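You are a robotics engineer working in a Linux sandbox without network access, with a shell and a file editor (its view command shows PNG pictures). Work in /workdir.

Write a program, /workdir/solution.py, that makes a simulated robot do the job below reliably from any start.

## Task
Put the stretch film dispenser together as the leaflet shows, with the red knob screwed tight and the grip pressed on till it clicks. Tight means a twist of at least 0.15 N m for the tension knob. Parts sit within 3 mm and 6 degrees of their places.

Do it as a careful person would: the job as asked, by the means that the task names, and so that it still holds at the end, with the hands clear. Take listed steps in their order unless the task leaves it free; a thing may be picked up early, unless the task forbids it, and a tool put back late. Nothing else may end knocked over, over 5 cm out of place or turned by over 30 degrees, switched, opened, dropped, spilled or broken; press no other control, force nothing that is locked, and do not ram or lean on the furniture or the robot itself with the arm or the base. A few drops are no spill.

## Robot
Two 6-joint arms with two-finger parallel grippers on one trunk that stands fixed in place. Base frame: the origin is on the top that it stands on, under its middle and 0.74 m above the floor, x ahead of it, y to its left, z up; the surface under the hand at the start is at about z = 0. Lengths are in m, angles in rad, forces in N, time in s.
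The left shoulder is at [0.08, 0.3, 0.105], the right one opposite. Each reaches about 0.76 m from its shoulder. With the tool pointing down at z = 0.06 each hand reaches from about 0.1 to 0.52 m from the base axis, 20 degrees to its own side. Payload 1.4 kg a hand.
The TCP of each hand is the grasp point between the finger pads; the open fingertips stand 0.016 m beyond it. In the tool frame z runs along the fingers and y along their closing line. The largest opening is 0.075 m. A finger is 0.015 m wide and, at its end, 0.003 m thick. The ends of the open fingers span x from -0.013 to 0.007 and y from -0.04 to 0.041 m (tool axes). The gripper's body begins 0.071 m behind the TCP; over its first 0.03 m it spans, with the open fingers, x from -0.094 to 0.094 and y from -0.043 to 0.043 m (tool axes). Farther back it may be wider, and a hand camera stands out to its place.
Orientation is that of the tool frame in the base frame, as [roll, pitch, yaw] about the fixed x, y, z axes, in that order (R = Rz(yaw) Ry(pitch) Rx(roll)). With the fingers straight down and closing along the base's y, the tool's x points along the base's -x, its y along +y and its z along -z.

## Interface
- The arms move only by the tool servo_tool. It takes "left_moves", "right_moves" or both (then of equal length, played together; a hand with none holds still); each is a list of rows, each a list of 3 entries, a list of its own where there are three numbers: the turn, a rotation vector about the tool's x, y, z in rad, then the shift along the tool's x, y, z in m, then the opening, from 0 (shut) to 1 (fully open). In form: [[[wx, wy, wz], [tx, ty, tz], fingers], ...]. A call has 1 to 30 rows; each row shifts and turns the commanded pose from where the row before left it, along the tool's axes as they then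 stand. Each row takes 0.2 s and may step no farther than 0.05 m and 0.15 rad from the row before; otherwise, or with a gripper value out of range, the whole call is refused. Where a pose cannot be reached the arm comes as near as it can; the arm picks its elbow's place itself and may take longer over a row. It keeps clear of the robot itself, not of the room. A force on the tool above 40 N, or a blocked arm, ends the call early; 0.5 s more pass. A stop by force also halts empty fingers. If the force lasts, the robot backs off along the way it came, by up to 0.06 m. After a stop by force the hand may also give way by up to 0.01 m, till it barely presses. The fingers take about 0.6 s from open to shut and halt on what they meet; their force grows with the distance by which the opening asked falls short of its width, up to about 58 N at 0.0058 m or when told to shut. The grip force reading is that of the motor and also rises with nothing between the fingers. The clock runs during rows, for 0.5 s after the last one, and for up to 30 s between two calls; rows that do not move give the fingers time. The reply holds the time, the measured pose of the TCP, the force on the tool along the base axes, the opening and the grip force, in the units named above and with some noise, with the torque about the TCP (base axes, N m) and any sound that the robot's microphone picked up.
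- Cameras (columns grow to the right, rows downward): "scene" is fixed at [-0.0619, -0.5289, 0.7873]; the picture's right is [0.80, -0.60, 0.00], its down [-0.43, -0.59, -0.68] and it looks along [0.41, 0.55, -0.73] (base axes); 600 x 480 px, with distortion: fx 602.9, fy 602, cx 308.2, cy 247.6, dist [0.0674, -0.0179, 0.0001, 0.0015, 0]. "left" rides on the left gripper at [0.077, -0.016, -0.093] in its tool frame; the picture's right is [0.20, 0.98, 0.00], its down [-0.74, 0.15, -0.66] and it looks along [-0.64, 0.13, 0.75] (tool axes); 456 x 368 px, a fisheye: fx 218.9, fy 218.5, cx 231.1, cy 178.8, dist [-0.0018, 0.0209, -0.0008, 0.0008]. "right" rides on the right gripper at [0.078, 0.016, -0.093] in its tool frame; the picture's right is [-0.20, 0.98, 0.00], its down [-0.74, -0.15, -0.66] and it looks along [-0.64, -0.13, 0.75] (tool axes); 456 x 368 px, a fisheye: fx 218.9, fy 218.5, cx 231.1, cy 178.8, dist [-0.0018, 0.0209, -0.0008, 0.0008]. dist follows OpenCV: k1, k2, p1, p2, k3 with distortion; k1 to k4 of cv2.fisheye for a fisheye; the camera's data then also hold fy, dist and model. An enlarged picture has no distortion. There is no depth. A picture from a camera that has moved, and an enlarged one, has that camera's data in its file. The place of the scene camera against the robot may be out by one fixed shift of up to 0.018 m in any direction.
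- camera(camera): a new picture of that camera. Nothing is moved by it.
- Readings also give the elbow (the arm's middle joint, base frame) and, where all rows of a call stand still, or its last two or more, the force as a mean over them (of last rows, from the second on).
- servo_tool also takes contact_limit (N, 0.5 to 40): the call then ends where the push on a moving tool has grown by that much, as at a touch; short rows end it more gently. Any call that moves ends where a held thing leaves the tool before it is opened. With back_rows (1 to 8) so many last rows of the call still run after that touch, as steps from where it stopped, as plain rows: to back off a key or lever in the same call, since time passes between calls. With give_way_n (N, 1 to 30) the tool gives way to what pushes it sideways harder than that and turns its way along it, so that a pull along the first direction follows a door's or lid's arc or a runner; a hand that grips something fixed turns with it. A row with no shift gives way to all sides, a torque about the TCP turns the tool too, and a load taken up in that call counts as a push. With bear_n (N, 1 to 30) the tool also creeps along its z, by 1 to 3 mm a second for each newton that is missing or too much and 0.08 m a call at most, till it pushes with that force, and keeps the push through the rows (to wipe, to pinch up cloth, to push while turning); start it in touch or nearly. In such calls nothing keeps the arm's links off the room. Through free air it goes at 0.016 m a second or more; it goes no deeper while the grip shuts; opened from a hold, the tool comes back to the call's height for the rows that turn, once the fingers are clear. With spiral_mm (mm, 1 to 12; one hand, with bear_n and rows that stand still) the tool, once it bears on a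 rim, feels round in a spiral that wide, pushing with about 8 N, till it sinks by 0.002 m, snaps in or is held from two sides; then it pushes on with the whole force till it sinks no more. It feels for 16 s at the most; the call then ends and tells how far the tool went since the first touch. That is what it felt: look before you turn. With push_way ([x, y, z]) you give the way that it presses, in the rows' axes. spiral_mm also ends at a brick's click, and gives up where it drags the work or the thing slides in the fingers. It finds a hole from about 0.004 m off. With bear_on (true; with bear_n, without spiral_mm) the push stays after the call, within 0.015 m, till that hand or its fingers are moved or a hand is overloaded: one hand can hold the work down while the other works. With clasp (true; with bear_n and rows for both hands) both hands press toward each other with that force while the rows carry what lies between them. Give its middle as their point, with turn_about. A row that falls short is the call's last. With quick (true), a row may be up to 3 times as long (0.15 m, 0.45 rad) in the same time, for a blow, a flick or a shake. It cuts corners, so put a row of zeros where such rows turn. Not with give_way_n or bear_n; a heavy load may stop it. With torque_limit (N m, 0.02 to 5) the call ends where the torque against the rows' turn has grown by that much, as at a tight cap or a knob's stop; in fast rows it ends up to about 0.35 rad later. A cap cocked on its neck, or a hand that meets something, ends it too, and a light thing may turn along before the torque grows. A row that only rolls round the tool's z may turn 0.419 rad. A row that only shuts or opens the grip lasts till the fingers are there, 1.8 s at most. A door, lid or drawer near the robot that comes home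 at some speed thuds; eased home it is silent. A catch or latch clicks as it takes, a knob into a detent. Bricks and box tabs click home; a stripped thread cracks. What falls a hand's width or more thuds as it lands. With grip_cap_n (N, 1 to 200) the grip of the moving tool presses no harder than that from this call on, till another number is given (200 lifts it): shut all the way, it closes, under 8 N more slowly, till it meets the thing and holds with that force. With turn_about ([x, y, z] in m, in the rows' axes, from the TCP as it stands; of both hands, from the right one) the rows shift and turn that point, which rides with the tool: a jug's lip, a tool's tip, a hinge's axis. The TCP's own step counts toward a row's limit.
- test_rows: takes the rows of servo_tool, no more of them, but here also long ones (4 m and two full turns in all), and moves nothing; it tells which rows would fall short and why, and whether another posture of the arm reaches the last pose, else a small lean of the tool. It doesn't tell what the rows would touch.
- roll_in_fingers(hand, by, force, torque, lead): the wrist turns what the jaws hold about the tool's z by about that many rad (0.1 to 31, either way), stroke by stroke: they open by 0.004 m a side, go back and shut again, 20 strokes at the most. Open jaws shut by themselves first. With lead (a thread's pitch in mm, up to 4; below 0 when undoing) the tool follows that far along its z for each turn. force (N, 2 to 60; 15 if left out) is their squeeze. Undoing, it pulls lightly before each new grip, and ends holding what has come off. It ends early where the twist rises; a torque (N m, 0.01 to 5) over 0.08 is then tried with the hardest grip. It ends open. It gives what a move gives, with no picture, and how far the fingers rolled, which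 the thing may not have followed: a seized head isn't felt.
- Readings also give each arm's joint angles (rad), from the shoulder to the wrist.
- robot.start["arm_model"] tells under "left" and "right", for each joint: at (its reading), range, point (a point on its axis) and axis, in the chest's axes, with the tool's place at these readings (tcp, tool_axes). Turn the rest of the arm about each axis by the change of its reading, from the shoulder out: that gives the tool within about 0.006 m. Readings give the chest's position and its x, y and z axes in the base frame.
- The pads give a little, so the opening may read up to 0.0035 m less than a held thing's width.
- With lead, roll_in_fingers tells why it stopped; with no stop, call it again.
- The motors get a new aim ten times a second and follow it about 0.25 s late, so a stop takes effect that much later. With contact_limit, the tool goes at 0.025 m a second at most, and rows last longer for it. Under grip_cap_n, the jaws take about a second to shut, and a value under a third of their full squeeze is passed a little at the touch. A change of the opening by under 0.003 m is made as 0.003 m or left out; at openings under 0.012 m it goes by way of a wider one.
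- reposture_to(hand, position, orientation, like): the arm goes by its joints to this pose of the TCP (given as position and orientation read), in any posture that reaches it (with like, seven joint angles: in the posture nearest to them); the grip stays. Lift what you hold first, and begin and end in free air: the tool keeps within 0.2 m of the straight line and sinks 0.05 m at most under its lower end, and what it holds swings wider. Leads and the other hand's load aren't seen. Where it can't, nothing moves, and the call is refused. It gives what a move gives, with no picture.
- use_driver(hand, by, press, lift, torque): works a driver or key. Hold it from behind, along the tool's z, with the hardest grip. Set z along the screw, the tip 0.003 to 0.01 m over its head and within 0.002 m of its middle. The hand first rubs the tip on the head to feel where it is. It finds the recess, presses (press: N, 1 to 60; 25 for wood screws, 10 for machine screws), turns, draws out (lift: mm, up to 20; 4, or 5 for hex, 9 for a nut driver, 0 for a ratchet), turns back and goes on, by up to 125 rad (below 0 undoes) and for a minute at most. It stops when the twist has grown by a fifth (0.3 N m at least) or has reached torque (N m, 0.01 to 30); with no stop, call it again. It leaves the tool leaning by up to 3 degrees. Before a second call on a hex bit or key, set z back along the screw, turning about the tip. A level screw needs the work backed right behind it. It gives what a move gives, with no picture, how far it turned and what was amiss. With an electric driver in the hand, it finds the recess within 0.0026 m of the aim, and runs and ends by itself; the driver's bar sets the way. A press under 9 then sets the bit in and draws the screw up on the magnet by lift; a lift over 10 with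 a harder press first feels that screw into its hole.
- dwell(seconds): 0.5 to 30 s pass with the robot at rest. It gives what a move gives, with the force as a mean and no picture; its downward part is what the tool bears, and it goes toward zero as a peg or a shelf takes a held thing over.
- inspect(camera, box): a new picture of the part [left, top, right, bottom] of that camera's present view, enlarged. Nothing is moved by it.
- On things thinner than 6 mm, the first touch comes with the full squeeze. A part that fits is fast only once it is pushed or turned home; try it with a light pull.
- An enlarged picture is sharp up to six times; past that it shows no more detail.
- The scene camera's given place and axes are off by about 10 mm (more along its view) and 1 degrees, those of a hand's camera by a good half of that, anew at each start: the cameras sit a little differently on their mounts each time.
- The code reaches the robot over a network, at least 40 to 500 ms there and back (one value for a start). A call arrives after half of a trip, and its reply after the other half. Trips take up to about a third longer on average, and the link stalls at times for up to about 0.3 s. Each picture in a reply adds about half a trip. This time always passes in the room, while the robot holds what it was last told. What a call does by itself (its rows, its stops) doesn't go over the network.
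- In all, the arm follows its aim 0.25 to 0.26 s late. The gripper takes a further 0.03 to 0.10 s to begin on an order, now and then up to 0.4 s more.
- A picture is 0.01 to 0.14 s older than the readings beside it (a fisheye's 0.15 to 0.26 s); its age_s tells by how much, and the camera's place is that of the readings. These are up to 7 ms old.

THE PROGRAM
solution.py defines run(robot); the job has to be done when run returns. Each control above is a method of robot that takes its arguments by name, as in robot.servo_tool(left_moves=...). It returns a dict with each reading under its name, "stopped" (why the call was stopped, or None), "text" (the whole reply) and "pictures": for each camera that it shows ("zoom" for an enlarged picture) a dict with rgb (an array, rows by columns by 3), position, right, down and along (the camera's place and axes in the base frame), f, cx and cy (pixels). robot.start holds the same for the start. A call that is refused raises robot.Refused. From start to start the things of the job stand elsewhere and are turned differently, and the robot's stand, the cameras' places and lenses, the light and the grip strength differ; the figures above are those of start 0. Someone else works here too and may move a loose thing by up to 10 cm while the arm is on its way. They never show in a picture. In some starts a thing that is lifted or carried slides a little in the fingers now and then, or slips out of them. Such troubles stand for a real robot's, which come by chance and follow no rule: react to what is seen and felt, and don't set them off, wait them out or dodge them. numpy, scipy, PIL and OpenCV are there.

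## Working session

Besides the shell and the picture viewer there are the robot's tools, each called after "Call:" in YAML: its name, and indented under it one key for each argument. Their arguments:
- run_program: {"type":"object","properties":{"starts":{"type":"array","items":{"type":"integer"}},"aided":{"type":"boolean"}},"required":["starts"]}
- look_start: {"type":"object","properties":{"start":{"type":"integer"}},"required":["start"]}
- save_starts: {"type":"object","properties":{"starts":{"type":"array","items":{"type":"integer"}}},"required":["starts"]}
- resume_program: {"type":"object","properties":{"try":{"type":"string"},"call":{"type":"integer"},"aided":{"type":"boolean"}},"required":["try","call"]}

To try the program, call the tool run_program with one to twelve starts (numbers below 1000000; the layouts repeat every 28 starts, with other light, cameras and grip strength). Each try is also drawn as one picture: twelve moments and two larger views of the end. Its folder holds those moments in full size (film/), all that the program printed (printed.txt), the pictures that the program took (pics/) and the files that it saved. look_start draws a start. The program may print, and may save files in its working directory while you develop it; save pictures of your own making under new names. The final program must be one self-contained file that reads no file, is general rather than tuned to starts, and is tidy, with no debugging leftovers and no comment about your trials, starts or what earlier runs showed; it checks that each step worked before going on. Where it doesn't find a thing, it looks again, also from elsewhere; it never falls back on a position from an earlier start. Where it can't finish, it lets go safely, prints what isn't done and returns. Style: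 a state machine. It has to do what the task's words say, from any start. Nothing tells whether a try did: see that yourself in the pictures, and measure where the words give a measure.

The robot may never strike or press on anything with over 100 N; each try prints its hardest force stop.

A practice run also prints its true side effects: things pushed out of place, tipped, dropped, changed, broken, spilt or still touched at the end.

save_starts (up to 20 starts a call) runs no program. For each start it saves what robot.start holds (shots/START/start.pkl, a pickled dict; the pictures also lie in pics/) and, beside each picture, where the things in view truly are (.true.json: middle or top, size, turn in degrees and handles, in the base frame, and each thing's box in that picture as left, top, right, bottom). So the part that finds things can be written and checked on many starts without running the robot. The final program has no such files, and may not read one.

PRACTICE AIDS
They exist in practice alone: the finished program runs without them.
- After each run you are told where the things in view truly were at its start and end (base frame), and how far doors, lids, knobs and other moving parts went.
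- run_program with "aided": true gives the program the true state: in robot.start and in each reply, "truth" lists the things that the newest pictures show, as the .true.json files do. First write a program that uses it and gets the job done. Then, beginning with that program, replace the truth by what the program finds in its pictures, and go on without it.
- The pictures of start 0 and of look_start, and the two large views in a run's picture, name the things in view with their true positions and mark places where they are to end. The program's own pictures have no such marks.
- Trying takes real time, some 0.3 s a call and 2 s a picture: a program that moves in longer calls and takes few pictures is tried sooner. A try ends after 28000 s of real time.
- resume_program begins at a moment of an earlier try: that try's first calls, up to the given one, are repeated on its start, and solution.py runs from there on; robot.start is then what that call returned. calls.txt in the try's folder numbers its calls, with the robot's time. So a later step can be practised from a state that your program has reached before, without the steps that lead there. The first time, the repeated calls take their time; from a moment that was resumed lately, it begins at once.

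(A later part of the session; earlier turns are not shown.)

```bash
cd /workdir && grep -h "^== pick\|see_loose\|^ #" runs/017_start7/log.txt | sed -n '/call 77 /,/#088/p' | cut -c1-190; grep -h "^== pick\|see_loose\|^ #" runs/017_start8/log.txt | sed -n '/call 275 /,/285_/p' | cut -c1-190;  grep -h "^== pick\|see_loose\|^ #" runs/017_start2/log.txt | sed -n '/call 56 /,/064_/p' | cut -c1-190
```

```text
== pick brake disc left call 77 cpu 22
 #78 145.7s l travel<pick n16  [301.5 203.   81.9] F [0.9, -0.2, -0.1] Tz -0.02 w 0.061 0.1  
079_see_loose ok 1.00 n174  left brake disc [320.  203.7  12.3] shift [-0.9  1.8  1.1] up 1.0 tilt [-0.6 -0. ] err [15.   3.7 -0.2] ttilt 0
 #81 147.8s l line<line n5  [300.1 206.3  39.9] F [1.4, -0.4, 1.6] Tz -0.01 w 0.061 0.1  
082_see_loose NO 0.01 n1  left brake disc [401.2 208.7  23.4] shift [81.2  5.  11.1] up 1.0 tilt [-0.7 -0. ] err [ 87.1 -87.3  10.9] ttilt 0
 #83 149.5s l line<line n4  [298.6 207.   77. ] F [-0.1, 0.1, -0.9] Tz 0.02 w 0.061 0.1  
085_see_loose ok 1.00 n141  left brake disc [327.5 299.4  12.6] shift [ 0.2 -0.7  0.6] up 1.0 tilt [-0.3 -0.3] err [13.5  3.4  0.1] ttilt 0
== pick brake disc left call 85 cpu 24
 #86 152.4s l travel<pick n6  [308.5 290.5  84.6] F [0.7, 0.3, 1.3] Tz 0.0 w 0.061 0.0  
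087_see_loose ok 1.00 n172  left brake disc [326.2 303.2  12.5] shift [-1.3  3.7 -0.1] up 1.0 tilt [-0.2 -0.5] err [12.2  7.1 -0. ] ttilt 0
 #89 154.6s l line<line n5  [304.8 300.2  38.8] F [0.8, -0.1, 0.4] Tz 0.03 w 0.061 0.0  
090_see_loose ok 1.00 n157  left brake disc [326.4 302.6  12.2] shift [ 0.2 -0.5 -0.3] up 1.0 tilt [ 0.  -0.4] err [12.4  6.6 -0.3] ttilt 0
 #91 155.9s l line<line n2  [305.4 295.2  27.8] F [-0.8, 0.0, -0.1] Tz 0.01 w 0.061 0.0  
 #92 156.9s l line<line n2  [306.8 296.   25.9] F [0.3, 0.2, 0.7] Tz 0.02 w 0.061 0.1  
 #93 157.9s l line<line n2  [306.2 296.8  26.1] F [0.7, -0.3, -0.6] Tz 0.02 w 0.061 0.0  
 #94 159.9s l shut<pick n3 {'grip_cap_n': 40} [305.9 296.8  25.9] F [0.7, -1.1, 0.6] Tz 0.03 w 0.0428 36.7  
 #95 161.7s l line<line n6  [305.6 297.   60.7] F [-0.5, -0.8, -0.5] Tz 0.01 w 0.0428 36.8  
 #97 167.2s l travel<thread n22  [363.2  74.1 211.9] F [0.4, 0.0, 0.0] Tz 0.02 w 0.0428 36.1  
 #98 171.1s r travel<watch n16  [272.1 -64.9 265.6] F [-0.5, 0.3, -0.5] Tz -0.01 w 0.075 0.1  
 #99 172.5s l line<line n4  [362.9  72.7 197.6] F [2.0, 0.2, 1.1] Tz -0.01 w 0.0428 36.6  
 #105 175.8s l line<line n2  [361.5  74.4 193.1] F [-1.4, 1.2, -1.0] Tz 0.02 w 0.0428 36.8  
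 #106 176.8s l line<line n2  [361.9  74.7 189.8] F [0.5, -1.7, -0.2] Tz 0.02 w 0.0428 37.1  
 #107 177.8s l line<line n2  [361.4  74.5 186.4] F [3.2, -2.0, 1.6] Tz -0.03 w 0.0428 36.4  
 #108 178.8s l line<line n2  [362.9  75.4 182.7] F [-0.1, -0.9, 2.0] Tz -0.01 w 0.0428 37.0  
 #109 179.8s l line<line n2  [361.7  75.1 179.5] F [2.3, -2.0, 1.3] Tz 0.0 w 0.0428 36.8  
 #110 180.8s l line<line n2  [362.2  74.9 178.8] F [-0.9, 1.6, -2.1] Tz -0.06 w 0.0428 36.7  
 #111 182.1s l line<line n3  [363.3  75.5 171.2] F [1.8, -1.4, 1.3] Tz 0.04 w 0.0428 37.2  
 #112 182.8s l line<line n1  [362.   74.5 168.6] F [0.9, 0.1, 0.5] Tz -0.03 w 0.0428 37.1  
 #113 184.3s l line<line n3  [363.   74.6 153.4] F [3.9, -1.5, 2.2] Tz -0.03 w 0.0428 36.9  
 #114 185.6s l line<line n3  [363.2  73.8 138.9] F [-1.6, -0.8, 0.6] Tz 0.02 w 0.0428 36.8  
 #115 186.8s l line<line n3  [362.9  75.1 125.8] F [-0.5, -0.5, -0.7] Tz 0.04 w 0.0428 37.0  
 #116 188.0s l line<line n3  [362.3  74.5 112.9] F [-0.2, -0.5, 1.1] Tz -0.01 w 0.0428 36.8  
 #117 189.4s l line<line n4  [362.6  74.4  97. ] F [1.7, -1.1, 1.4] Tz 0.03 w 0.0428 36.6  
 #118 190.6s l open<thread n2  [362.4  74.2  96.1] F [-0.1, -0.7, 0.9] Tz -0.02 w 0.0607 0.0  
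 #119 193.2s l line<line n10  [361.5  75.2 197.4] F [-1.7, 0.8, -2.2] Tz 0.01 w 0.0607 0.1  
== pick black core plug left call 121 cpu 27
 #122 198.8s r travel<park n16  [ 273.2 -393.9  257.7] F [-0.4, -0.4, -0.8] Tz 0.0 w 0.075 0.0  
 #123 203.4s l travel<pick n19  [416.6 352.3 104.3] F [-0.4, -0.3, 0.7] Tz -0.02 w 0.0747 0.1  
124_see_loose ok 0.94 n181  left black core plug [437.7 361.8  10.2] shift [ 0.3  0.4 -1.1] up 1.0 tilt [-0.8 -0.5] err [12.5  8.7 -2.3] ttilt 0
 #126 205.6s l line<line n5  [419.1 356.   55.1] F [0.1, 0.5, 0.0] Tz 0.02 w 0.0747 0.0  
127_see_loose ok 0.94 n181  left black core plug [437.9 361.7  10.1] shift [ 0.2 -0.2 -0.2] up 1.0 tilt [-0.8 -0.3] err [12.7  8.6 -2.4] ttilt 0
 #128 207.1s l line<line n3  [418.9 352.8  34.7] F [2.3, 0.3, 0.5] Tz 0.05 w 0.0747 0.0  
 #129 208.1s l line<line n2  [418.4 353.3  31.7] F [0.5, -0.5, -0.3] Tz 0.03 w 0.0747 0.0  
 #130 209.1s l line<line n2  [418.6 353.9  30.4] F [-1.1, -0.4, -0.1] Tz 0.04 w 0.0747 0.1  
 #131 210.1s l line<line n2  [420.  353.8  31.7] F [0.0, -0.1, -0.1] Tz 0.01 w 0.0747 0.1  
 #132 212.5s l shut<pick n3 {'grip_cap_n': 40} [420.6 353.9  32.3] F [1.6, 1.3, -0.2] Tz 0.02 w 0.0352 37.0  
 #133 214.3s l line<line n6  [417.9 353.5  63.4] F [-0.8, 0.1, -0.3] Tz -0.01 w 0.0352 36.4  
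 #135 219.5s l travel<thread n20  [364.   71.9 220.5] F [-0.9, 0.6, -0.3] Tz 0.0 w 0.0352 36.8  
 #136 223.4s r travel<watch n16  [265.8 -69.1 266.6] F [0.2, -1.1, -0.4] Tz 0.05 w 0.075 0.1  
 #137 224.8s l line<line n4  [363.5  71.3 204.2] F [0.9, -0.2, 1.2] Tz -0.02 w 0.0352 36.3  
 #143 228.2s l line<line n2  [363.5  72.5 199.6] F [1.1, 0.1, 0.3] Tz -0.03 w 0.0352 36.2  
 #144 229.2s l line<line n2  [362.6  74.  196. ] F [3.1, -1.2, 2.4] Tz 0.0 w 0.0352 36.7  
 #145 230.2s l line<line n2  [364.1  73.7 194.9] F [1.0, -1.6, 0.4] Tz 0.02 w 0.0352 36.4  
 #146 231.3s l line<line n2  [363.8  72.4 186.8] F [1.0, -1.2, -0.2] Tz 0.01 w 0.0352 36.7  
 #147 232.1s l line<line n1  [363.3  73.4 185. ] F [-0.1, 0.0, 1.0] Tz 0.02 w 0.0352 36.6  
 #148 232.9s l line<line n1  [364.5  73.2 183.3] F [1.3, -2.0, 2.8] Tz 0.07 w 0.0352 36.5  
 #149 233.9s l line<line n2  [363.8  73.3 179.1] F [1.0, -0.2, 0.0] Tz -0.02 w 0.0352 36.6  
 #150 234.9s l line<line n2  [363.3  73.1 176. ] F [1.1, -0.9, 0.2] Tz 0.01 w 0.0352 36.5  
 #151 236.2s l line<line n3  [363.2  72.8 162.4] F [2.3, -1.9, 1.3] Tz -0.03 w 0.0352 36.7  
 #152 237.4s l line<line n3  [362.7  72.3 151.2] F [0.2, -1.0, 0.1] Tz 0.0 w 0.0352 36.7  
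 #153 238.6s l line<line n3  [362.7  72.  139. ] F [1.0, -0.9, 0.9] Tz 0.03 w 0.0352 36.4  
 #154 239.8s l line<line n3  [363.7  72.5 128.2] F [1.8, -1.1, 1.5] Tz 0.04 w 0.0352 37.0  
 #155 241.1s l line<line n3  [362.7  71.9 114.4] F [-3.2, 2.2, -2.4] Tz 0.0 w 0.0352 36.1  
 #156 242.3s l line<line n3  [363.6  73.  102.4] F [-0.5, 0.2, 1.2] Tz 0.04 w 0.0352 36.3  
 #157 243.8s l open<thread n2  [362.9  73.  100.7] F [-1.2, 0.0, -0.8] Tz 0.02 w 0.075 0.1  
 #158 246.4s l line<line n10  [362.5  74.9 197.2] F [-0.6, 1.1, -1.0] Tz 0.0 w 0.075 0.2  
== pick stretch film roll left call 160 cpu 31
 #161 251.6s r travel<park n16  [ 271.6 -389.   259.3] F [0.1, -0.8, 0.7] Tz 0.03 w 0.075 0.0  
 #162 255.6s l travel<pick n16  [396.2 245.5 167.7] F [0.8, -0.3, -0.5] Tz -0.02 w 0.075 0.0  
163_see_loose ok 1.00 n254  left stretch film roll [417.9 254.1  10.1] shift [4.1 1.3 2.9] up 1.0 tilt [ 0.  -0.4] err [15.9  6.8 -1.9] ttilt 0
 #164 257.4s l line<line n5  [395.7 251.  126.5] F [0.5, -0.1, 1.2] Tz -0.01 w 0.075 0.1  
165_see_loose ok 0.99 n218  left stretch film roll [417.6 254.3  10.4] shift [-0.3  0.2  0.4] up 1.0 tilt [ 0.  -0.4] err [15.6  6.9 -1.6] ttilt 0
 #166 259.5s l line<line n6  [397.5 249.8  85.5] F [-0.7, 0.4, 1.2] Tz -0.08 w 0.075 0.0  
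 #167 260.5s l line<line n2  [396.2 249.5  78.8] F [0.0, 0.6, 0.4] Tz 0.0 w 0.075 0.0  
 #168 263.1s l shut<pick n3 {'grip_cap_n': 20} [396.  249.2  77.6] F [0.8, 0.8, 0.7] Tz -0.02 w 0.0554 16.5  
 #169 264.9s l line<line n6  [390.8 250.5 103.2] F [-0.3, -0.2, -0.6] Tz 0.0 w 0.0554 16.8  
 #171 269.5s l travel<thread n18  [364.2  73.6 266.3] F [-0.8, 0.3, -2.3] Tz 0.01 w 0.0554 16.6  
 #172 273.4s r travel<watch n16  [269.9 -68.  265.8] F [0.0, 0.6, 0.2] Tz 0.04 w 0.075 0.0  
 #173 274.8s l line<line n4  [363.   73.7 248.6] F [0.4, 0.0, -0.5] Tz 0.0 w 0.0554 16.9  
 #179 278.1s l line<line n2  [362.1  74.3 244.7] F [0.4, -1.4, -0.8] Tz 0.06 w 0.0554 16.8  
 #180 279.1s l line<line n2  [363.3  74.5 241. ] F [0.4, -0.4, -0.4] Tz 0.0 w 0.0554 16.4  
 #181 280.1s l line<line n2  [363.4  74.9 237.7] F [3.4, -3.6, 1.2] Tz 0.01 w 0.0554 16.7  
 #182 281.1s l line<line n2  [364.1  76.4 234.4] F [0.7, -0.6, 0.2] Tz 0.04 w 0.0554 16.4  
 #183 282.1s l line<line n2  [364.6  75.  230. ] F [0.7, 0.6, -1.3] Tz -0.02 w 0.0554 16.8  
 #184 283.0s l line<line n1  [364.6  74.6 227.5] F [1.5, -0.6, -0.3] Tz -0.05 w 0.0554 16.7  
 #185 284.0s l line<line n2  [364.8  75.4 224.9] F [-0.1, 0.0, -1.6] Tz 0.03 w 0.0554 16.7  
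 #186 285.0s l line<line n2  [362.8  74.9 220. ] F [1.6, -0.1, -0.2] Tz -0.02 w 0.0554 16.7  
 #187 286.2s l line<line n3  [363.2  74.2 205.1] F [-0.3, -0.5, 0.3] Tz -0.01 w 0.0554 16.4  
 #188 287.4s l line<line n3  [364.4  74.4 194.2] F [0.4, -0.4, -1.5] Tz 0.06 w 0.0554 16.4  
 #189 288.8s l line<line n4  [363.5  73.9 179.9] F [1.0, -0.3, -1.5] Tz 0.02 w 0.0554 16.4  
 #190 290.0s l line<line n3  [364.5  74.9 162.9] F [1.6, -0.2, 0.0] Tz 0.02 w 0.0554 16.1  
 #191 291.2s l line<line n3  [363.8  74.5 151.2] F [0.3, -0.9, -0.4] Tz -0.01 w 0.0554 16.4  
 #192 292.6s l line<line n4  [364.7  74.3 138.3] F [2.5, -1.6, 0.4] Tz 0.02 w 0.0554 16.7  
 #198 295.9s l line<line n2  [363.4  74.  134.2] F [0.9, -0.8, -0.6] Tz 0.0 w 0.0554 16.1  
 #199 296.9s l line<line n2  [363.1  73.6 130.4] F [0.6, -0.6, 0.2] Tz 0.04 w 0.0554 16.1  
 #200 297.9s l line<line n2  [362.9  73.3 126.8] F [1.3, -0.5, -1.1] Tz 0.0 w 0.0554 16.4  
 #201 298.9s l line<line n2  [362.8  73.2 123.1] F [2.7, -1.3, 0.1] Tz 0.0 w 0.0554 17.0  
 #202 299.9s l line<line n2  [363.5  74.3 119.4] F [0.7, 0.1, -0.8] Tz -0.01 w 0.0554 16.5  
 #203 300.9s l line<line n2  [364.1  74.  118.1] F [-0.2, -0.2, -1.0] Tz -0.02 w 0.0554 16.2  
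 #204 302.1s l line<line n3  [363.1  74.2 111.6] F [0.4, 0.0, 0.2] Tz -0.02 w 0.0554 16.8  
 #205 303.1s l line<line n2  [363.9  73.6 109.3] F [0.2, -0.3, 0.4] Tz -0.01 w 0.0554 16.5  
 #206 304.2s l line<line n2  [363.9  73.6 101.4] F [-0.1, -0.1, 0.9] Tz -0.03 w 0.0554 16.0  
 #207 305.4s l open<thread n2  [364.4  73.6 101.5] F [0.2, 0.6, 1.0] Tz 0.01 w 0.0736 0.0  
 #208 307.8s l line<line n9  [364.2  71.9 199.1] F [-0.1, 0.3, -1.1] Tz -0.01 w 0.0736 0.2  
== pick orange core plug left call 210 cpu 35
 #211 313.4s l travel<park n18  [273.3 392.9 255.9] F [0.0, 0.7, -0.9] Tz 0.05 w 0.0736 0.0  
 #212 318.3s r travel<pick n21  [ 385.5 -404.1  108.8] F [-0.7, 0.1, -0.1] Tz 0.0 w 0.075 0.0  
213_see_loose ok 0.99 n198  right orange core plug [ 391.7 -420.4    9.8] shift [-6.3 -8.4 -2.1] up 1.0 tilt [0.2 0.8] err [10.7 -8.2 -2.8] ttilt 0
 #215 320.7s r line<line n6  [ 376.2 -410.4   61.6] F [0.2, -0.3, 0.8] Tz 0.0 w 0.075 0.0  
216_see_loose ok 1.00 n187  right orange core plug [ 391.2 -419.6   10. ] shift [-0.4  0.8  0.2] up 1.0 tilt [0.4 1. ] err [10.3 -7.4 -2.5] ttilt 0
 #217 322.1s r line<line n2  [ 375.  -411.7   51.6] F [0.7, -0.6, 0.8] Tz -0.01 w 0.075 0.0  
 #218 323.1s r line<line n2  [ 376.3 -411.8   50. ] F [-0.6, -0.1, -0.1] Tz -0.04 w 0.075 0.0  
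 #219 324.1s r line<line n2  [ 375.2 -411.1   47.7] F [1.1, 0.1, 0.8] Tz -0.02 w 0.075 0.1  
 #220 325.1s r line<line n2  [ 375.6 -411.    47.8] F [-0.6, -0.7, 0.3] Tz -0.03 w 0.075 0.0  
 #221 326.9s r shut<pick n3 {'grip_cap_n': 40} [ 375.6 -410.5   47.9] F [1.7, -0.8, 0.0] Tz 0.03 w 0.0531 36.0  
 #222 328.7s r line<line n6  [ 374.3 -410.6   79.8] F [-0.1, 0.0, -0.7] Tz -0.01 w 0.0531 35.4  
 #224 337.0s r travel<relay n23  [265.1 -84.3  85.3] F [0.2, -0.2, -0.4] Tz 0.02 w 0.0531 35.5  
 #226 338.6s r line<line n4  [265.  -84.8  57.4] F [1.0, 0.5, 0.3] Tz 0.01 w 0.0531 35.1  
 #227 339.8s r line<line n3  [263.2 -83.8  47.9] F [-0.3, -0.8, 3.7] Tz 0.0 w 0.0531 36.1  
 #228 341.5s r open<relay n2  [263.3 -84.   48.1] F [0.0, 0.5, 1.3] Tz -0.01 w 0.0731 0.1  
 #229 342.5s r line<line n2  [261.2 -84.6  63.2] F [0.8, -0.7, -1.5] Tz 0.01 w 0.0731 0.1  
== pick orange core plug right call 229 cpu 39
 #230 348.8s r travel<park n24  [ 271.5 -391.4  258.3] F [0.7, -0.3, -0.5] Tz -0.02 w 0.0731 0.2  
 #231 355.2s l travel<pick n28  [263.8 -57.6 102.3] F [0.0, -1.0, 0.1] Tz 0.03 w 0.0736 0.0  
232_see_loose ok 1.00 n184  left orange core plug [285.3 -77.2  13.6] shift [ 4.5 -3.5  1.6] up 1.0 tilt [-0.2  0.7] err [17.3 -2.   1.1] ttilt 0
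 #233 357.1s l line<line n5  [271.3 -66.9  67.5] F [-0.5, -0.1, 0.9] Tz 0.07 w 0.0736 0.1  
234_see_loose ok 1.00 n184  left orange core plug [285.2 -77.1  13.1] shift [-0.1  0.1 -0.6] up 1.0 tilt [-0.2  0.7] err [17.2 -1.9  0.6] ttilt 0
 #235 358.4s l line<line n2  [268.6 -62.3  52. ] F [-0.2, -0.7, 1.4] Tz -0.03 w 0.0736 0.0  
 #236 359.4s l line<line n2  [268.2 -63.7  48.8] F [-0.4, 0.5, -0.1] Tz -0.01 w 0.0736 0.1  
 #237 360.4s l line<line n2  [269.  -63.4  48. ] F [-1.1, 1.1, -0.1] Tz -0.04 w 0.0736 0.1  
 #238 361.4s l line<line n2  [269.1 -63.1  48. ] F [-0.3, -0.4, 0.6] Tz -0.02 w 0.0736 0.1  
 #239 363.2s l shut<pick n3 {'grip_cap_n': 40} [268.7 -62.8  48. ] F [0.2, 0.5, -0.3] Tz 0.01 w 0.0547 36.6  
 #240 365.1s l line<line n6  [268.2 -61.5  76.9] F [0.9, -0.2, -1.3] Tz -0.02 w 0.0547 36.2  
 #242 368.6s l travel<thread n13  [360.7  73.9 235.4] F [0.6, -1.1, 0.7] Tz 0.02 w 0.0547 36.9  
 #243 372.5s r travel<watch n16  [268.8 -66.9 268.4] F [0.0, -0.4, -1.5] Tz -0.02 w 0.0731 0.2  
 #244 373.9s l line<line n4  [362.2  74.1 216.9] F [1.1, -0.4, 0.6] Tz 0.02 w 0.0547 36.8  
 #250 377.6s l line<line n2  [363.5  75.1 213.9] F [1.6, -1.3, 1.1] Tz 0.0 w 0.0547 37.1  
 #251 378.6s l line<line n2  [364.9  75.8 209.9] F [0.0, -1.3, 1.7] Tz 0.0 w 0.0547 37.2  
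 #252 379.6s l line<line n2  [362.8  76.4 204.9] F [1.2, 0.0, 0.0] Tz -0.02 w 0.0547 36.6  
 #253 380.4s l line<line n1  [363.3  75.9 202.2] F [1.3, -0.9, 0.6] Tz -0.01 w 0.0547 37.1  
 #254 381.4s l line<line n2  [364.6  76.4 199.7] F [-0.2, -1.1, 0.8] Tz -0.01 w 0.0547 36.4  
 #255 382.4s l line<line n2  [363.4  76.4 195.1] F [0.8, -1.4, 0.9] Tz -0.02 w 0.0547 37.0  
 #256 383.4s l line<line n2  [363.7  76.5 191. ] F [0.6, -0.2, -0.8] Tz -0.01 w 0.0547 37.1  
 #257 384.2s l line<line n1  [363.8  75.8 190.7] F [-0.3, 1.0, -1.4] Tz -0.05 w 0.0547 37.1  
 #258 385.5s l line<line n3  [364.2  75.  175.6] F [1.1, -0.3, 0.7] Tz 0.01 w 0.0547 37.0  
 #259 386.7s l line<line n3  [364.   75.1 160.8] F [0.5, -1.5, 0.4] Tz 0.01 w 0.0547 37.0  
 #260 387.9s l line<line n3  [363.9  75.2 148.9] F [0.6, -1.8, 1.6] Tz 0.04 w 0.0547 36.5  
 #261 389.1s l open<thread n2  [364.1  75.4 148.9] F [-1.0, 0.2, -0.1] Tz 0.0 w 0.0729 0.1  
 #262 391.0s l line<line n6  [364.   76.2 202.7] F [-1.0, 0.7, -0.9] Tz -0.02 w 0.0729 0.1  
== pick thrust collar left call 264 cpu 43
 #265 396.1s r travel<park n16  [ 274.5 -393.2  258.2] F [-0.6, 1.1, -0.4] Tz -0.02 w 0.0731 0.0  
 #266 401.4s l travel<pick n23  [ 451.2 -166.5   83.6] F [-0.9, 2.4, -1.0] Tz -0.01 w 0.0469 0.0  
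267_see_loose ok 0.90 n129  left thrust collar [ 473.7 -175.5   13.8] shift [1.4 0.8 1.6] up 1.0 tilt [-0.6  0.6] err [17.6  2.6  1.3] ttilt 0
 #269 404.1s l line<line n5  [ 452.9 -166.2   35.6] F [0.5, -0.7, 0.4] Tz 0.04 w 0.0469 0.1  
270_see_loose ok 0.98 n131  left thrust collar [ 474.3 -175.1   13.8] shift [0.7 0.4 0.1] up 1.0 tilt [-0.5  0.8] err [18.3  3.   1.3] ttilt 0
 #271 405.4s l line<line n2  [ 454.2 -164.2   26.8] F [-3.1, 2.5, 0.0] Tz 0.04 w 0.0469 0.2  
< truncated lines 157-432 >
...1.4 182.4] F [-1.3, 0.3, -1.9] Tz 0.05 w 0.0597 0.1  
 #325 577.6s l swing_round<grip_knob n20  [363.3 108.9 186.2] F [-0.1, 0.9, -0.4] Tz 0.0 w 0.0597 0.1  
 #327 580.3s l swing_round<grip_knob n4  [363.5 108.6 183.9] F [-1.3, 1.3, -0.4] Tz 0.03 w 0.0597 0.1  
 #328 582.5s l shut<grip_knob n3 {'grip_cap_n': 40} [362.4 109.9 184.2] F [-0.8, -0.4, -0.6] Tz 0.01 w 0.0366 34.4  
 #329 587.2s l twist_knob<turn_knob n19 {'torque_limit': 0.3} [369.6 121.  182.1] F [-2.5, 1.7, 0.2] Tz -0.01 w 0.0366 34.5  
 #330 588.5s l open<turn_knob n2  [369.8 120.2 182.8] F [-0.4, -0.3, -0.9] Tz -0.04 w 0.0597 0.1  
 #331 593.4s l swing_round<grip_knob n20  [363.9 108.  185.5] F [-2.9, 3.3, -2.6] Tz -0.06 w 0.0597 0.1  
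 #333 596.0s l swing_round<grip_knob n4  [363.2 108.9 183.1] F [0.5, -0.8, 0.1] Tz 0.01 w 0.0597 0.1  
 #334 598.3s l shut<grip_knob n3 {'grip_cap_n': 40} [362.3 109.9 183.3] F [-0.6, 0.0, -0.1] Tz 0.02 w 0.0366 34.8  
 #335 603.0s l twist_knob<turn_knob n19 {'torque_limit': 0.3} [369.8 121.8 181.1] F [-2.3, 0.6, 0.4] Tz 0.01 w 0.0366 34.8  
 #336 604.3s l open<turn_knob n2  [370.1 121.7 181.6] F [-1.0, -0.1, -1.6] Tz 0.01 w 0.0597 0.0  
 #337 609.3s l swing_round<grip_knob n20  [363.1 106.7 185.6] F [1.9, -1.3, 1.7] Tz -0.04 w 0.0597 0.2  
 #339 611.9s l swing_round<grip_knob n4  [363.4 109.1 183.6] F [0.8, -0.8, 0.5] Tz 0.0 w 0.0597 0.1  
 #340 614.0s l shut<grip_knob n3 {'grip_cap_n': 40} [362.5 109.8 183.9] F [-1.7, 1.4, -0.2] Tz 0.03 w 0.0366 34.4  
 #341 618.6s l twist_knob<turn_knob n19 {'torque_limit': 0.3} [369.7 121.3 181.7] F [-1.8, 0.3, 0.8] Tz 0.04 w 0.0366 34.9  
 #342 620.0s l open<turn_knob n2  [369.7 121.2 181.7] F [-0.6, 0.3, -1.4] Tz -0.02 w 0.0597 0.0  
 #343 624.9s l swing_round<grip_knob n20  [364.2 108.1 185.2] F [-0.9, 0.8, -1.0] Tz -0.03 w 0.0597 0.1  
 #345 627.5s l swing_round<grip_knob n4  [363.7 108.7 182.9] F [0.9, -1.8, 0.9] Tz 0.04 w 0.0597 0.1  
 #346 629.7s l shut<grip_knob n3 {'grip_cap_n': 40} [363.  110.1 181.8] F [-0.1, 0.6, 0.5] Tz -0.07 w 0.0366 33.7  
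 #347 634.3s l twist_knob<turn_knob n19 {'torque_limit': 0.3} [369.6 120.6 179.8] F [-1.4, 0.8, 1.1] Tz 0.0 w 0.0366 33.7  
 #348 635.7s l open<turn_knob n2  [370.4 120.3 182.2] F [0.6, 0.8, -1.3] Tz -0.01 w 0.0597 0.1  
 #349 640.6s l swing_round<grip_knob n20  [362.6 108.6 184. ] F [-0.5, 1.2, -0.3] Tz -0.04 w 0.0597 0.1  
 #351 643.1s l swing_round<grip_knob n4  [362.9 108.8 182.7] F [2.3, -2.6, 2.3] Tz 0.04 w 0.0597 0.0  
 #352 645.3s l shut<grip_knob n3 {'grip_cap_n': 40} [362.3 110.2 182.2] F [0.4, -1.1, -0.1] Tz 0.03 w 0.0366 34.7  
 #353 650.0s l twist_knob<turn_knob n19 {'torque_limit': 0.3} [369.8 120.8 180.1] F [-1.2, 0.5, -0.6] Tz 0.03 w 0.0366 35.1  
 #354 651.4s l open<turn_knob n2  [370.5 120.4 182.5] F [-0.1, 0.5, -0.3] Tz -0.01 w 0.0597 0.1  
 #355 656.2s l swing_round<grip_knob n20  [363.7 108.1 183. ] F [-0.6, -0.3, -1.3] Tz 0.0 w 0.0597 0.1  
 #357 658.8s l swing_round<grip_knob n4  [364.1 108.1 182.3] F [0.7, -1.3, 1.1] Tz 0.02 w 0.0597 0.1  
 #358 661.0s l shut<grip_knob n3 {'grip_cap_n': 40} [361.9 109.9 182.6] F [1.5, -1.9, 1.3] Tz 0.04 w 0.0366 34.2  
 #359 665.4s l twist_knob<turn_knob n18 {'torque_limit': 0.3} [370.  121.5 180.6] F [-1.9, 1.2, -0.2] Tz 0.04 w 0.0366 34.4  
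 #360 666.8s l open<turn_knob n2  [370.5 120.8 181.3] F [-0.7, 0.2, -0.7] Tz -0.04 w 0.0597 0.0  
 #361 671.6s l swing_round<grip_knob n20  [364.  107.8 182.5] F [-2.9, 1.7, -2.8] Tz 0.0 w 0.0597 0.1  
 #363 674.7s l swing_round<grip_knob n4  [363.3 108.6 182.2] F [0.7, -2.1, 1.0] Tz 0.02 w 0.0597 0.0  
 #364 676.9s l shut<grip_knob n3 {'grip_cap_n': 40} [361.9 109.3 182. ] F [0.8, -1.5, 1.3] Tz 0.0 w 0.0366 33.7  
 #365 681.6s l twist_knob<turn_knob n19 {'torque_limit': 0.3} [370.2 122.5 179.7] F [-1.4, 1.0, -0.5] Tz -0.02 w 0.0366 34.2  
 #366 683.0s l open<turn_knob n2  [370.2 122.  180.6] F [-0.9, 0.7, -1.6] Tz -0.02 w 0.0597 0.0  
 #367 687.8s l swing_round<grip_knob n20  [364.1 109.  183. ] F [-0.9, 1.8, -1.1] Tz 0.01 w 0.0597 0.1  
 #369 690.4s l swing_round<grip_knob n4  [363.4 108.4 181.1] F [1.7, -0.6, 1.0] Tz -0.01 w 0.0597 0.0  
 #370 692.5s l shut<grip_knob n3 {'grip_cap_n': 40} [362.3 109.1 180.7] F [0.5, -0.5, 0.2] Tz -0.04 w 0.0366 34.5  
 #371 697.1s l twist_knob<turn_knob n19 {'torque_limit': 0.3} [370.2 121.8 178.6] F [-2.2, 0.7, 0.7] Tz -0.01 w 0.0366 33.9  
 #372 698.5s l open<turn_knob n2  [370.7 121.2 179.1] F [0.9, -0.1, 0.3] Tz -0.03 w 0.0597 0.1  
 #373 703.4s l swing_round<grip_knob n20  [364.5 109.1 183.7] F [-1.6, 0.6, -1.1] Tz -0.03 w 0.0597 0.0  
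 #375 706.2s l swing_round<grip_knob n4  [363.5 109.5 180.7] F [-0.9, 0.9, -1.0] Tz 0.02 w 0.0597 0.1  
 #376 708.4s l shut<grip_knob n3 {'grip_cap_n': 40} [363.1 110.2 180.8] F [0.0, -1.5, 0.4] Tz -0.03 w 0.0366 34.6  
 #377 713.0s l twist_knob<turn_knob n19 {'torque_limit': 0.3} [369.6 120.5 178.5] F [-1.3, 1.1, 0.0] Tz 0.0 w 0.0366 34.1  
 #378 714.4s l open<turn_knob n2  [370.  120.9 178.5] F [-1.4, -0.1, -0.9] Tz 0.02 w 0.0597 0.0  
 #379 719.3s l swing_round<grip_knob n20  [363.  109.1 182.9] F [-0.8, 0.5, -0.9] Tz 0.0 w 0.0597 0.2  
 #381 722.2s l swing_round<grip_knob n4  [363.4 108.1 180.5] F [1.7, -1.2, 1.2] Tz 0.02 w 0.0597 0.0  
 #382 724.4s l shut<grip_knob n3 {'grip_cap_n': 40} [361.9 109.4 180.5] F [0.3, -0.7, 0.9] Tz 0.01 w 0.0366 34.3  
 #383 729.0s l twist_knob<turn_knob n19 {'torque_limit': 0.3} [369.9 121.7 178.5] F [-2.6, 1.2, 0.1] Tz 0.02 w 0.0366 34.9  
 #384 730.4s l open<turn_knob n2  [370.3 121.2 178.8] F [-0.7, 0.0, -1.1] Tz 0.0 w 0.0597 0.1  
 #385 735.3s l swing_round<grip_knob n20  [363.7 108.3 183. ] F [-0.3, 0.8, 0.6] Tz 0.0 w 0.0597 0.1  
 #387 737.8s l swing_round<grip_knob n4  [363.3 108.9 179.4] F [1.6, -0.2, 1.5] Tz -0.01 w 0.0597 0.0  
 #388 740.0s l shut<grip_knob n3 {'grip_cap_n': 40} [362.8 110.  179.3] F [-0.9, -1.3, 0.2] Tz -0.05 w 0.0366 34.4  
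 #389 744.7s l twist_knob<turn_knob n19 {'torque_limit': 0.3} [369.8 121.5 177. ] F [-1.6, 1.4, 0.0] Tz 0.0 w 0.0366 34.1  
 #390 746.1s l open<turn_knob n2  [370.5 121.3 179.6] F [-0.9, 0.7, -0.1] Tz -0.03 w 0.0597 0.1  
 #391 750.9s l swing_round<grip_knob n20  [363.7 108.7 180. ] F [0.0, 1.1, -0.3] Tz -0.01 w 0.0597 0.0  
 #393 753.8s l swing_round<grip_knob n4  [363.3 108.4 179.5] F [1.8, -1.6, 0.0] Tz 0.02 w 0.0597 0.1  
 #394 756.0s l shut<grip_knob n3 {'grip_cap_n': 40} [362.2 109.8 180. ] F [3.3, -1.8, 2.9] Tz 0.02 w 0.0366 34.7  
 #395 760.5s l twist_knob<turn_knob n19 {'torque_limit': 0.3} [369.7 121.4 177.9] F [-1.1, 0.9, 0.5] Tz 0.01 w 0.0366 34.2  
 #396 761.9s l open<turn_knob n2  [370.5 120.9 178.6] F [-0.5, 0.8, 0.3] Tz -0.02 w 0.0597 0.0  
 #397 766.8s l swing_round<grip_knob n20  [364.1 108.4 180.2] F [-1.1, 0.7, -0.1] Tz 0.0 w 0.0597 0.1  
 #399 769.7s l swing_round<grip_knob n4  [363.  109.  179.3] F [0.4, -0.1, 0.4] Tz 0.03 w 0.0597 0.2  
 #400 771.9s l shut<grip_knob n3 {'grip_cap_n': 40} [362.3 109.3 180.1] F [0.7, -0.4, 1.6] Tz -0.02 w 0.0366 34.4  
 #401 776.5s l twist_knob<turn_knob n19 {'torque_limit': 0.3} [369.9 120.9 177.7] F [-0.2, 2.1, 0.1] Tz 0.01 w 0.0366 34.0  
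 #402 777.9s l open<turn_knob n2  [369.9 120.7 177.8] F [-2.0, 0.2, -0.7] Tz 0.0 w 0.0597 0.1  
 #403 782.8s l swing_round<grip_knob n20  [364.1 107.6 180.5] F [-0.1, 1.5, -1.0] Tz -0.04 w 0.0597 0.1  
 #405 785.2s l swing_round<grip_knob n4  [364.  108.6 178.4] F [0.4, -1.0, -0.4] Tz 0.01 w 0.0597 0.1  
 #406 787.4s l shut<grip_knob n3 {'grip_cap_n': 40} [363.5 109.8 178.8] F [0.5, -1.2, 1.5] Tz 0.02 w 0.0366 34.3  
 #407 792.1s l twist_knob<turn_knob n19 {'torque_limit': 0.3} [369.7 120.3 176.5] F [-1.6, 0.8, -0.2] Tz -0.02 w 0.0366 34.5  
 #408 793.5s l open<turn_knob n2  [369.9 120.  176.6] F [0.4, -0.5, -0.1] Tz -0.01 w 0.0597 0.1  
 #409 798.3s l swing_round<grip_knob n20  [363.9 108.7 180.9] F [-1.1, 1.4, -1.6] Tz -0.05 w 0.0597 0.2  
 #411 800.9s l swing_round<grip_knob n4  [364.  108.3 177.8] F [0.6, -0.8, 1.5] Tz -0.02 w 0.0597 0.1  
 #412 803.3s l shut<grip_knob n3 {'grip_cap_n': 40} [363.  109.8 177.9] F [-0.9, -0.5, 0.3] Tz 0.05 w 0.0366 35.0  
 #413 807.9s l twist_knob<turn_knob n19 {'torque_limit': 0.3} [369.6 120.  176.1] F [3.2, -0.5, -0.3] Tz 0.01 w 0.0366 34.7  
 #414 809.3s l open<turn_knob n2  [369.4 120.3 177.2] F [-1.1, 0.9, -0.6] Tz -0.02 w 0.0597 0.0  
 #415 814.1s l swing_round<grip_knob n20  [364.1 107.8 180.4] F [-1.3, 1.5, -1.2] Tz -0.02 w 0.0597 0.1  
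 #417 816.9s l swing_round<grip_knob n4  [363.6 108.5 177.1] F [0.3, -2.1, 0.2] Tz 0.01 w 0.0597 0.0  
 #418 819.1s l shut<grip_knob n3 {'grip_cap_n': 40} [362.8 109.6 177.3] F [0.3, -1.9, 0.7] Tz 0.0 w 0.0366 34.3  
 #419 823.8s l twist_knob<turn_knob n19 {'torque_limit': 0.3} [369.3 120.2 175. ] F [-0.4, 1.3, 0.2] Tz 0.02 w 0.0366 34.5  
 #420 825.1s l open<turn_knob n2  [369.7 120.3 176.4] F [-0.7, 0.4, -1.0] Tz 0.07 w 0.0597 0.0  
 #421 830.0s l swing_round<grip_knob n20  [364.3 108.1 180.5] F [-1.5, 1.0, -2.3] Tz 0.03 w 0.0597 0.1  
 #423 832.5s l swing_round<grip_knob n4  [363.2 108.1 176.8] F [1.5, -1.3, -0.5] Tz -0.04 w 0.0597 0.0  
 #424 834.9s l shut<grip_knob n3 {'grip_cap_n': 40} [363.2 109.3 176.5] F [-0.1, -0.3, -0.7] Tz 0.02 w 0.0366 33.9  
 #425 839.8s l twist_knob<turn_knob n19 {'torque_limit': 0.3} [366.4 119.5 175.5] F [-1.1, 0.7, -0.1] Tz -0.05 w 0.0366 34.8 stopped in row 14 (left hand): the torque grew by the amount aske
 #426 841.2s l line<line n3  [366.8 120.3 175.6] F [-0.7, -1.8, -0.2] Tz 0.19 w 0.0366 34.1  
 #427 842.6s l line<line n3  [367.2 120.9 175.6] F [-1.6, -2.5, 0.6] Tz 0.27 w 0.0366 34.1  
 #428 844.0s l line<line n3  [367.4 121.  175.7] F [0.6, -2.0, -0.4] Tz 0.32 w 0.0366 34.8  
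 #429 845.5s l line<line n3  [367.7 120.8 175.6] F [-0.6, -1.9, -0.4] Tz 0.37 w 0.0366 34.7  
 #430 846.9s l line<line n3  [367.9 121.7 175.7] F [-1.6, -2.6, -1.0] Tz 0.44 w 0.0366 34.6  
 #431 848.3s l line<line n3  [368.1 121.6 175.7] F [0.2, -2.4, -1.1] Tz 0.48 w 0.0366 34.8  
 #432 849.6s l line<line n3  [368.4 122.2 175.8] F [-0.4, -2.3, -1.5] Tz 0.56 w 0.0366 34.3  
 #433 851.0s l open<turn_knob n2  [366.8 124.  179. ] F [1.0, -1.1, -0.8] Tz 0.03 w 0.0597 0.1  
 #435 853.7s l line<line n4  [365.  127.4 219. ] F [0.8, -0.7, 1.5] Tz -0.01 w 0.0597 0.1  
== pick rubber grip left call 435 cpu 70
 #436 859.0s l travel<park n22  [277.8 398.8 263.4] F [1.3, -1.5, 1.9] Tz -0.03 w 0.0597 0.1  
 #437 863.5s r travel<pick n18  [ 332.6 -193.2  113.6] F [-0.1, -0.2, 0.3] Tz -0.03 w 0.0536 0.0  
438_see_loose ok 1.00 n192  right rubber grip [ 297.4 -244.1   24.1] shift [ 1.4  2.5 -1.4] up -0.0 tilt [35.5 45. ] err [ 0.5 -3.9 -6.3] ttilt 91
 #439 865.9s r line<line n5  [ 333.6 -189.9   68.8] F [0.4, -0.1, 0.8] Tz 0.0 w 0.0536 0.1  
440_see_loose ok 1.00 n194  right rubber grip [ 296.4 -244.4   24.7] shift [-1.  -0.3  0.7] up -0.0 tilt [35.5 45. ] err [-0.6 -4.2 -5.5] ttilt 91
 #441 868.5s r line<line n5  [ 333.3 -189.7   34.2] F [1.9, 0.5, 0.9] Tz -0.01 w 0.0536 0.1  
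 #442 869.6s r line<line n2  [ 332.4 -190.1   29.4] F [-0.7, 0.3, 0.0] Tz -0.01 w 0.0536 0.0  
 #443 870.8s r line<line n2  [ 332.4 -190.3   29.4] F [0.2, -0.1, 0.0] Tz -0.01 w 0.0536 0.1  
 #444 872.0s r line<line n2  [ 333.1 -190.4   29.9] F [0.5, 0.7, 0.1] Tz 0.0 w 0.0536 0.1  
 #445 875.0s r shut<pick n3 {'grip_cap_n': 6} [ 333.3 -190.3   30. ] F [-0.9, -0.8, 0.0] Tz -0.01 w 0.0282 6.2  
 #446 877.0s r line<line n6  [ 333.4 -190.5   62.7] F [2.2, 0.7, -0.1] Tz -0.02 w 0.0282 6.1  
 #448 884.8s r travel<thread n30  [324.5  69.2 273.4] F [1.4, 3.4, 1.3] Tz -0.02 w 0.0282 7.0  
 #449 887.6s r travel<thread n10  [265.6 110.7 217.7] F [-0.9, 0.5, 1.4] Tz -0.05 w 0.0282 7.0  
 #450 892.9s l travel<watch n22  [192.5 213.3 208.9] F [-0.1, 0.5, 0.5] Tz 0.0 w 0.0746 0.1  
 #451 894.5s r line<line n4  [264.  115.2 203.3] F [0.6, -0.1, -1.0] Tz 0.02 w 0.0282 6.8  
 #457 899.6s r line<line n2  [266.6 112.5 203.3] F [0.6, 0.5, -1.0] Tz 0.03 w 0.0282 6.4  
 #463 905.6s r line<line n1  [265.1 112.3 203. ] F [0.5, 0.3, -0.3] Tz 0.01 w 0.0282 5.5  
 #464 906.8s r line<line n2  [264.8 112.  203.1] F [1.2, 1.1, 0.3] Tz 0.03 w 0.0282 6.0  
 #465 908.2s r line<line n3  [265.1 112.7 195.7] F [-0.3, -0.8, 0.1] Tz 0.02 w 0.0282 6.5  
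 #466 909.4s r line<line n2  [265.6 112.5 192.2] F [0.2, -0.5, 0.0] Tz 0.02 w 0.0282 6.8  
 #467 910.6s r line<line n2  [265.6 112.  189.2] F [-0.3, -0.3, 0.0] Tz 0.02 w 0.0282 6.0  
 #468 912.3s r line<line n2  [265.7 112.  187.1] F [-0.3, -1.5, 1.3] Tz -0.01 w 0.0303 10.0  
 #469 914.0s r line<line n2  [265.4 112.5 186.8] F [-0.3, -0.2, 1.3] Tz -0.03 w 0.0303 5.8  
 #470 916.8s r wiggle<wig n10  [265.2 112.9 182.8] F [-0.1, 1.3, -0.4] Tz -0.01 w 0.0303 6.0  
 #471 918.0s r line<line n2  [265.2 113.2 179.3] F [0.5, -0.3, 0.2] Tz 0.02 w 0.0303 6.3  
 #472 919.4s r line<line n3  [265.4 113.3 166.9] F [-0.5, -0.4, 0.8] Tz 0.03 w 0.0303 6.1  
 #473 920.8s r line<line n3  [265.4 112.9 158.2] F [-0.9, -1.8, 2.1] Tz 0.01 w 0.0303 5.1  
 #474 922.4s r line<line n4  [266.1 114.  157.4] F [-2.7, -4.8, 3.0] Tz 0.0 w 0.0303 6.5  
 #475 923.8s r retrace<lower n3  [265.4 113.  157.9] F [0.8, 0.7, -1.4] Tz -0.02 w 0.0303 6.2  
 #476 925.2s r open<thread n2  [265.5 113.  157.9] F [0.1, 0.2, -0.3] Tz 0.01 w 0.0532 0.1  
 #477 927.4s r line<line n7  [237.2  61.8 175.9] F [0.5, 0.6, -0.8] Tz 0.02 w 0.0532 0.0  
 #480 935.8s r travel<park n30  [ 390.9 -321.2  226.7] F [2.2, 0.6, 1.6] Tz 0.0 w 0.0532 0.1  
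 #481 938.5s r travel<park n10  [ 278.9 -395.4  265.5] F [0.5, -0.2, -0.8] Tz 0.02 w 0.0532 0.2  
 #482 943.4s l travel<press n20  [270.5 114.  189.2] F [-1.7, 0.8, -0.8] Tz 0.0 w 0.0746 0.0  
 #484 947.9s l open<press n2  [270.9 114.1 189.1] F [-0.9, 0.8, -0.2] Tz -0.01 w 0.0 45.5  
 #485 949.8s l line<line n6  [271.7 112.1 163.3] F [0.1, -0.7, 1.5] Tz 0.0 w 0.0 45.3  
 #486 951.0s l line<line n2  [271.5 111.8 154.7] F [2.6, -1.9, 1.7] Tz -0.03 w 0.0 45.3  
 #487 952.4s l line<line n3  [271.9 111.8 150.9] F [0.8, -1.0, 2.8] Tz -0.02 w 0.0 44.9  
 #488 953.8s l line<line n3  [271.8 111.9 150.8] F [0.5, -0.5, 4.1] Tz -0.02 w 0.0 45.2  
 #489 955.2s l line<line n3  [271.8 112.1 150.5] F [0.4, 0.4, 7.8] Tz -0.02 w 0.0 45.3  
 #490 956.6s l line<line n3  [271.5 112.3 150.1] F [0.3, -0.2, 10.8] Tz 0.03 w 0.0 45.4  
 #491 957.9s l line<line n3  [271.4 112.5 149.8] F [0.7, 0.0, 12.4] Tz -0.02 w 0.0 45.1  
 #492 959.3s l line<line n3  [271.5 112.7 149.6] F [-0.2, 0.8, 15.1] Tz -0.02 w 0.0 45.8  
 #493 960.7s l line<line n3  [271.  112.4 149.4] F [-1.2, 0.2, 17.1] Tz -0.01 w 0.0 45.5  
 #494 962.1s l line<line n3  [270.8 112.6 148.6] F [-1.2, 0.5, 19.9] Tz -0.01 w 0.0 45.0  ['heard: snap']
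 #495 964.5s l retrace<press n8  [271.8 111.2 179.6] F [0.4, -0.5, 0.1] Tz -0.04 w 0.0 45.7  
 #496 966.1s l open<press n2  [271.  110.2 179.6] F [-0.1, 0.3, 0.3] Tz 0.02 w 0.075 0.0  
 #497 967.3s l open<finish n2  [271.  110.2 179.6] F [1.0, 0.6, -0.3] Tz -0.01 w 0.075 0.1  
 #498 972.2s l travel<park n20  [280.1 399.3 263.6] F [0.4, 0.6, -0.1] Tz 0.05 w 0.075 0.1  
 #499 973.4s r open<finish n2  [ 278.9 -395.6  266.7] F [0.8, 0.5, -0.7] Tz -0.01 w 0.0532 0.1  
```

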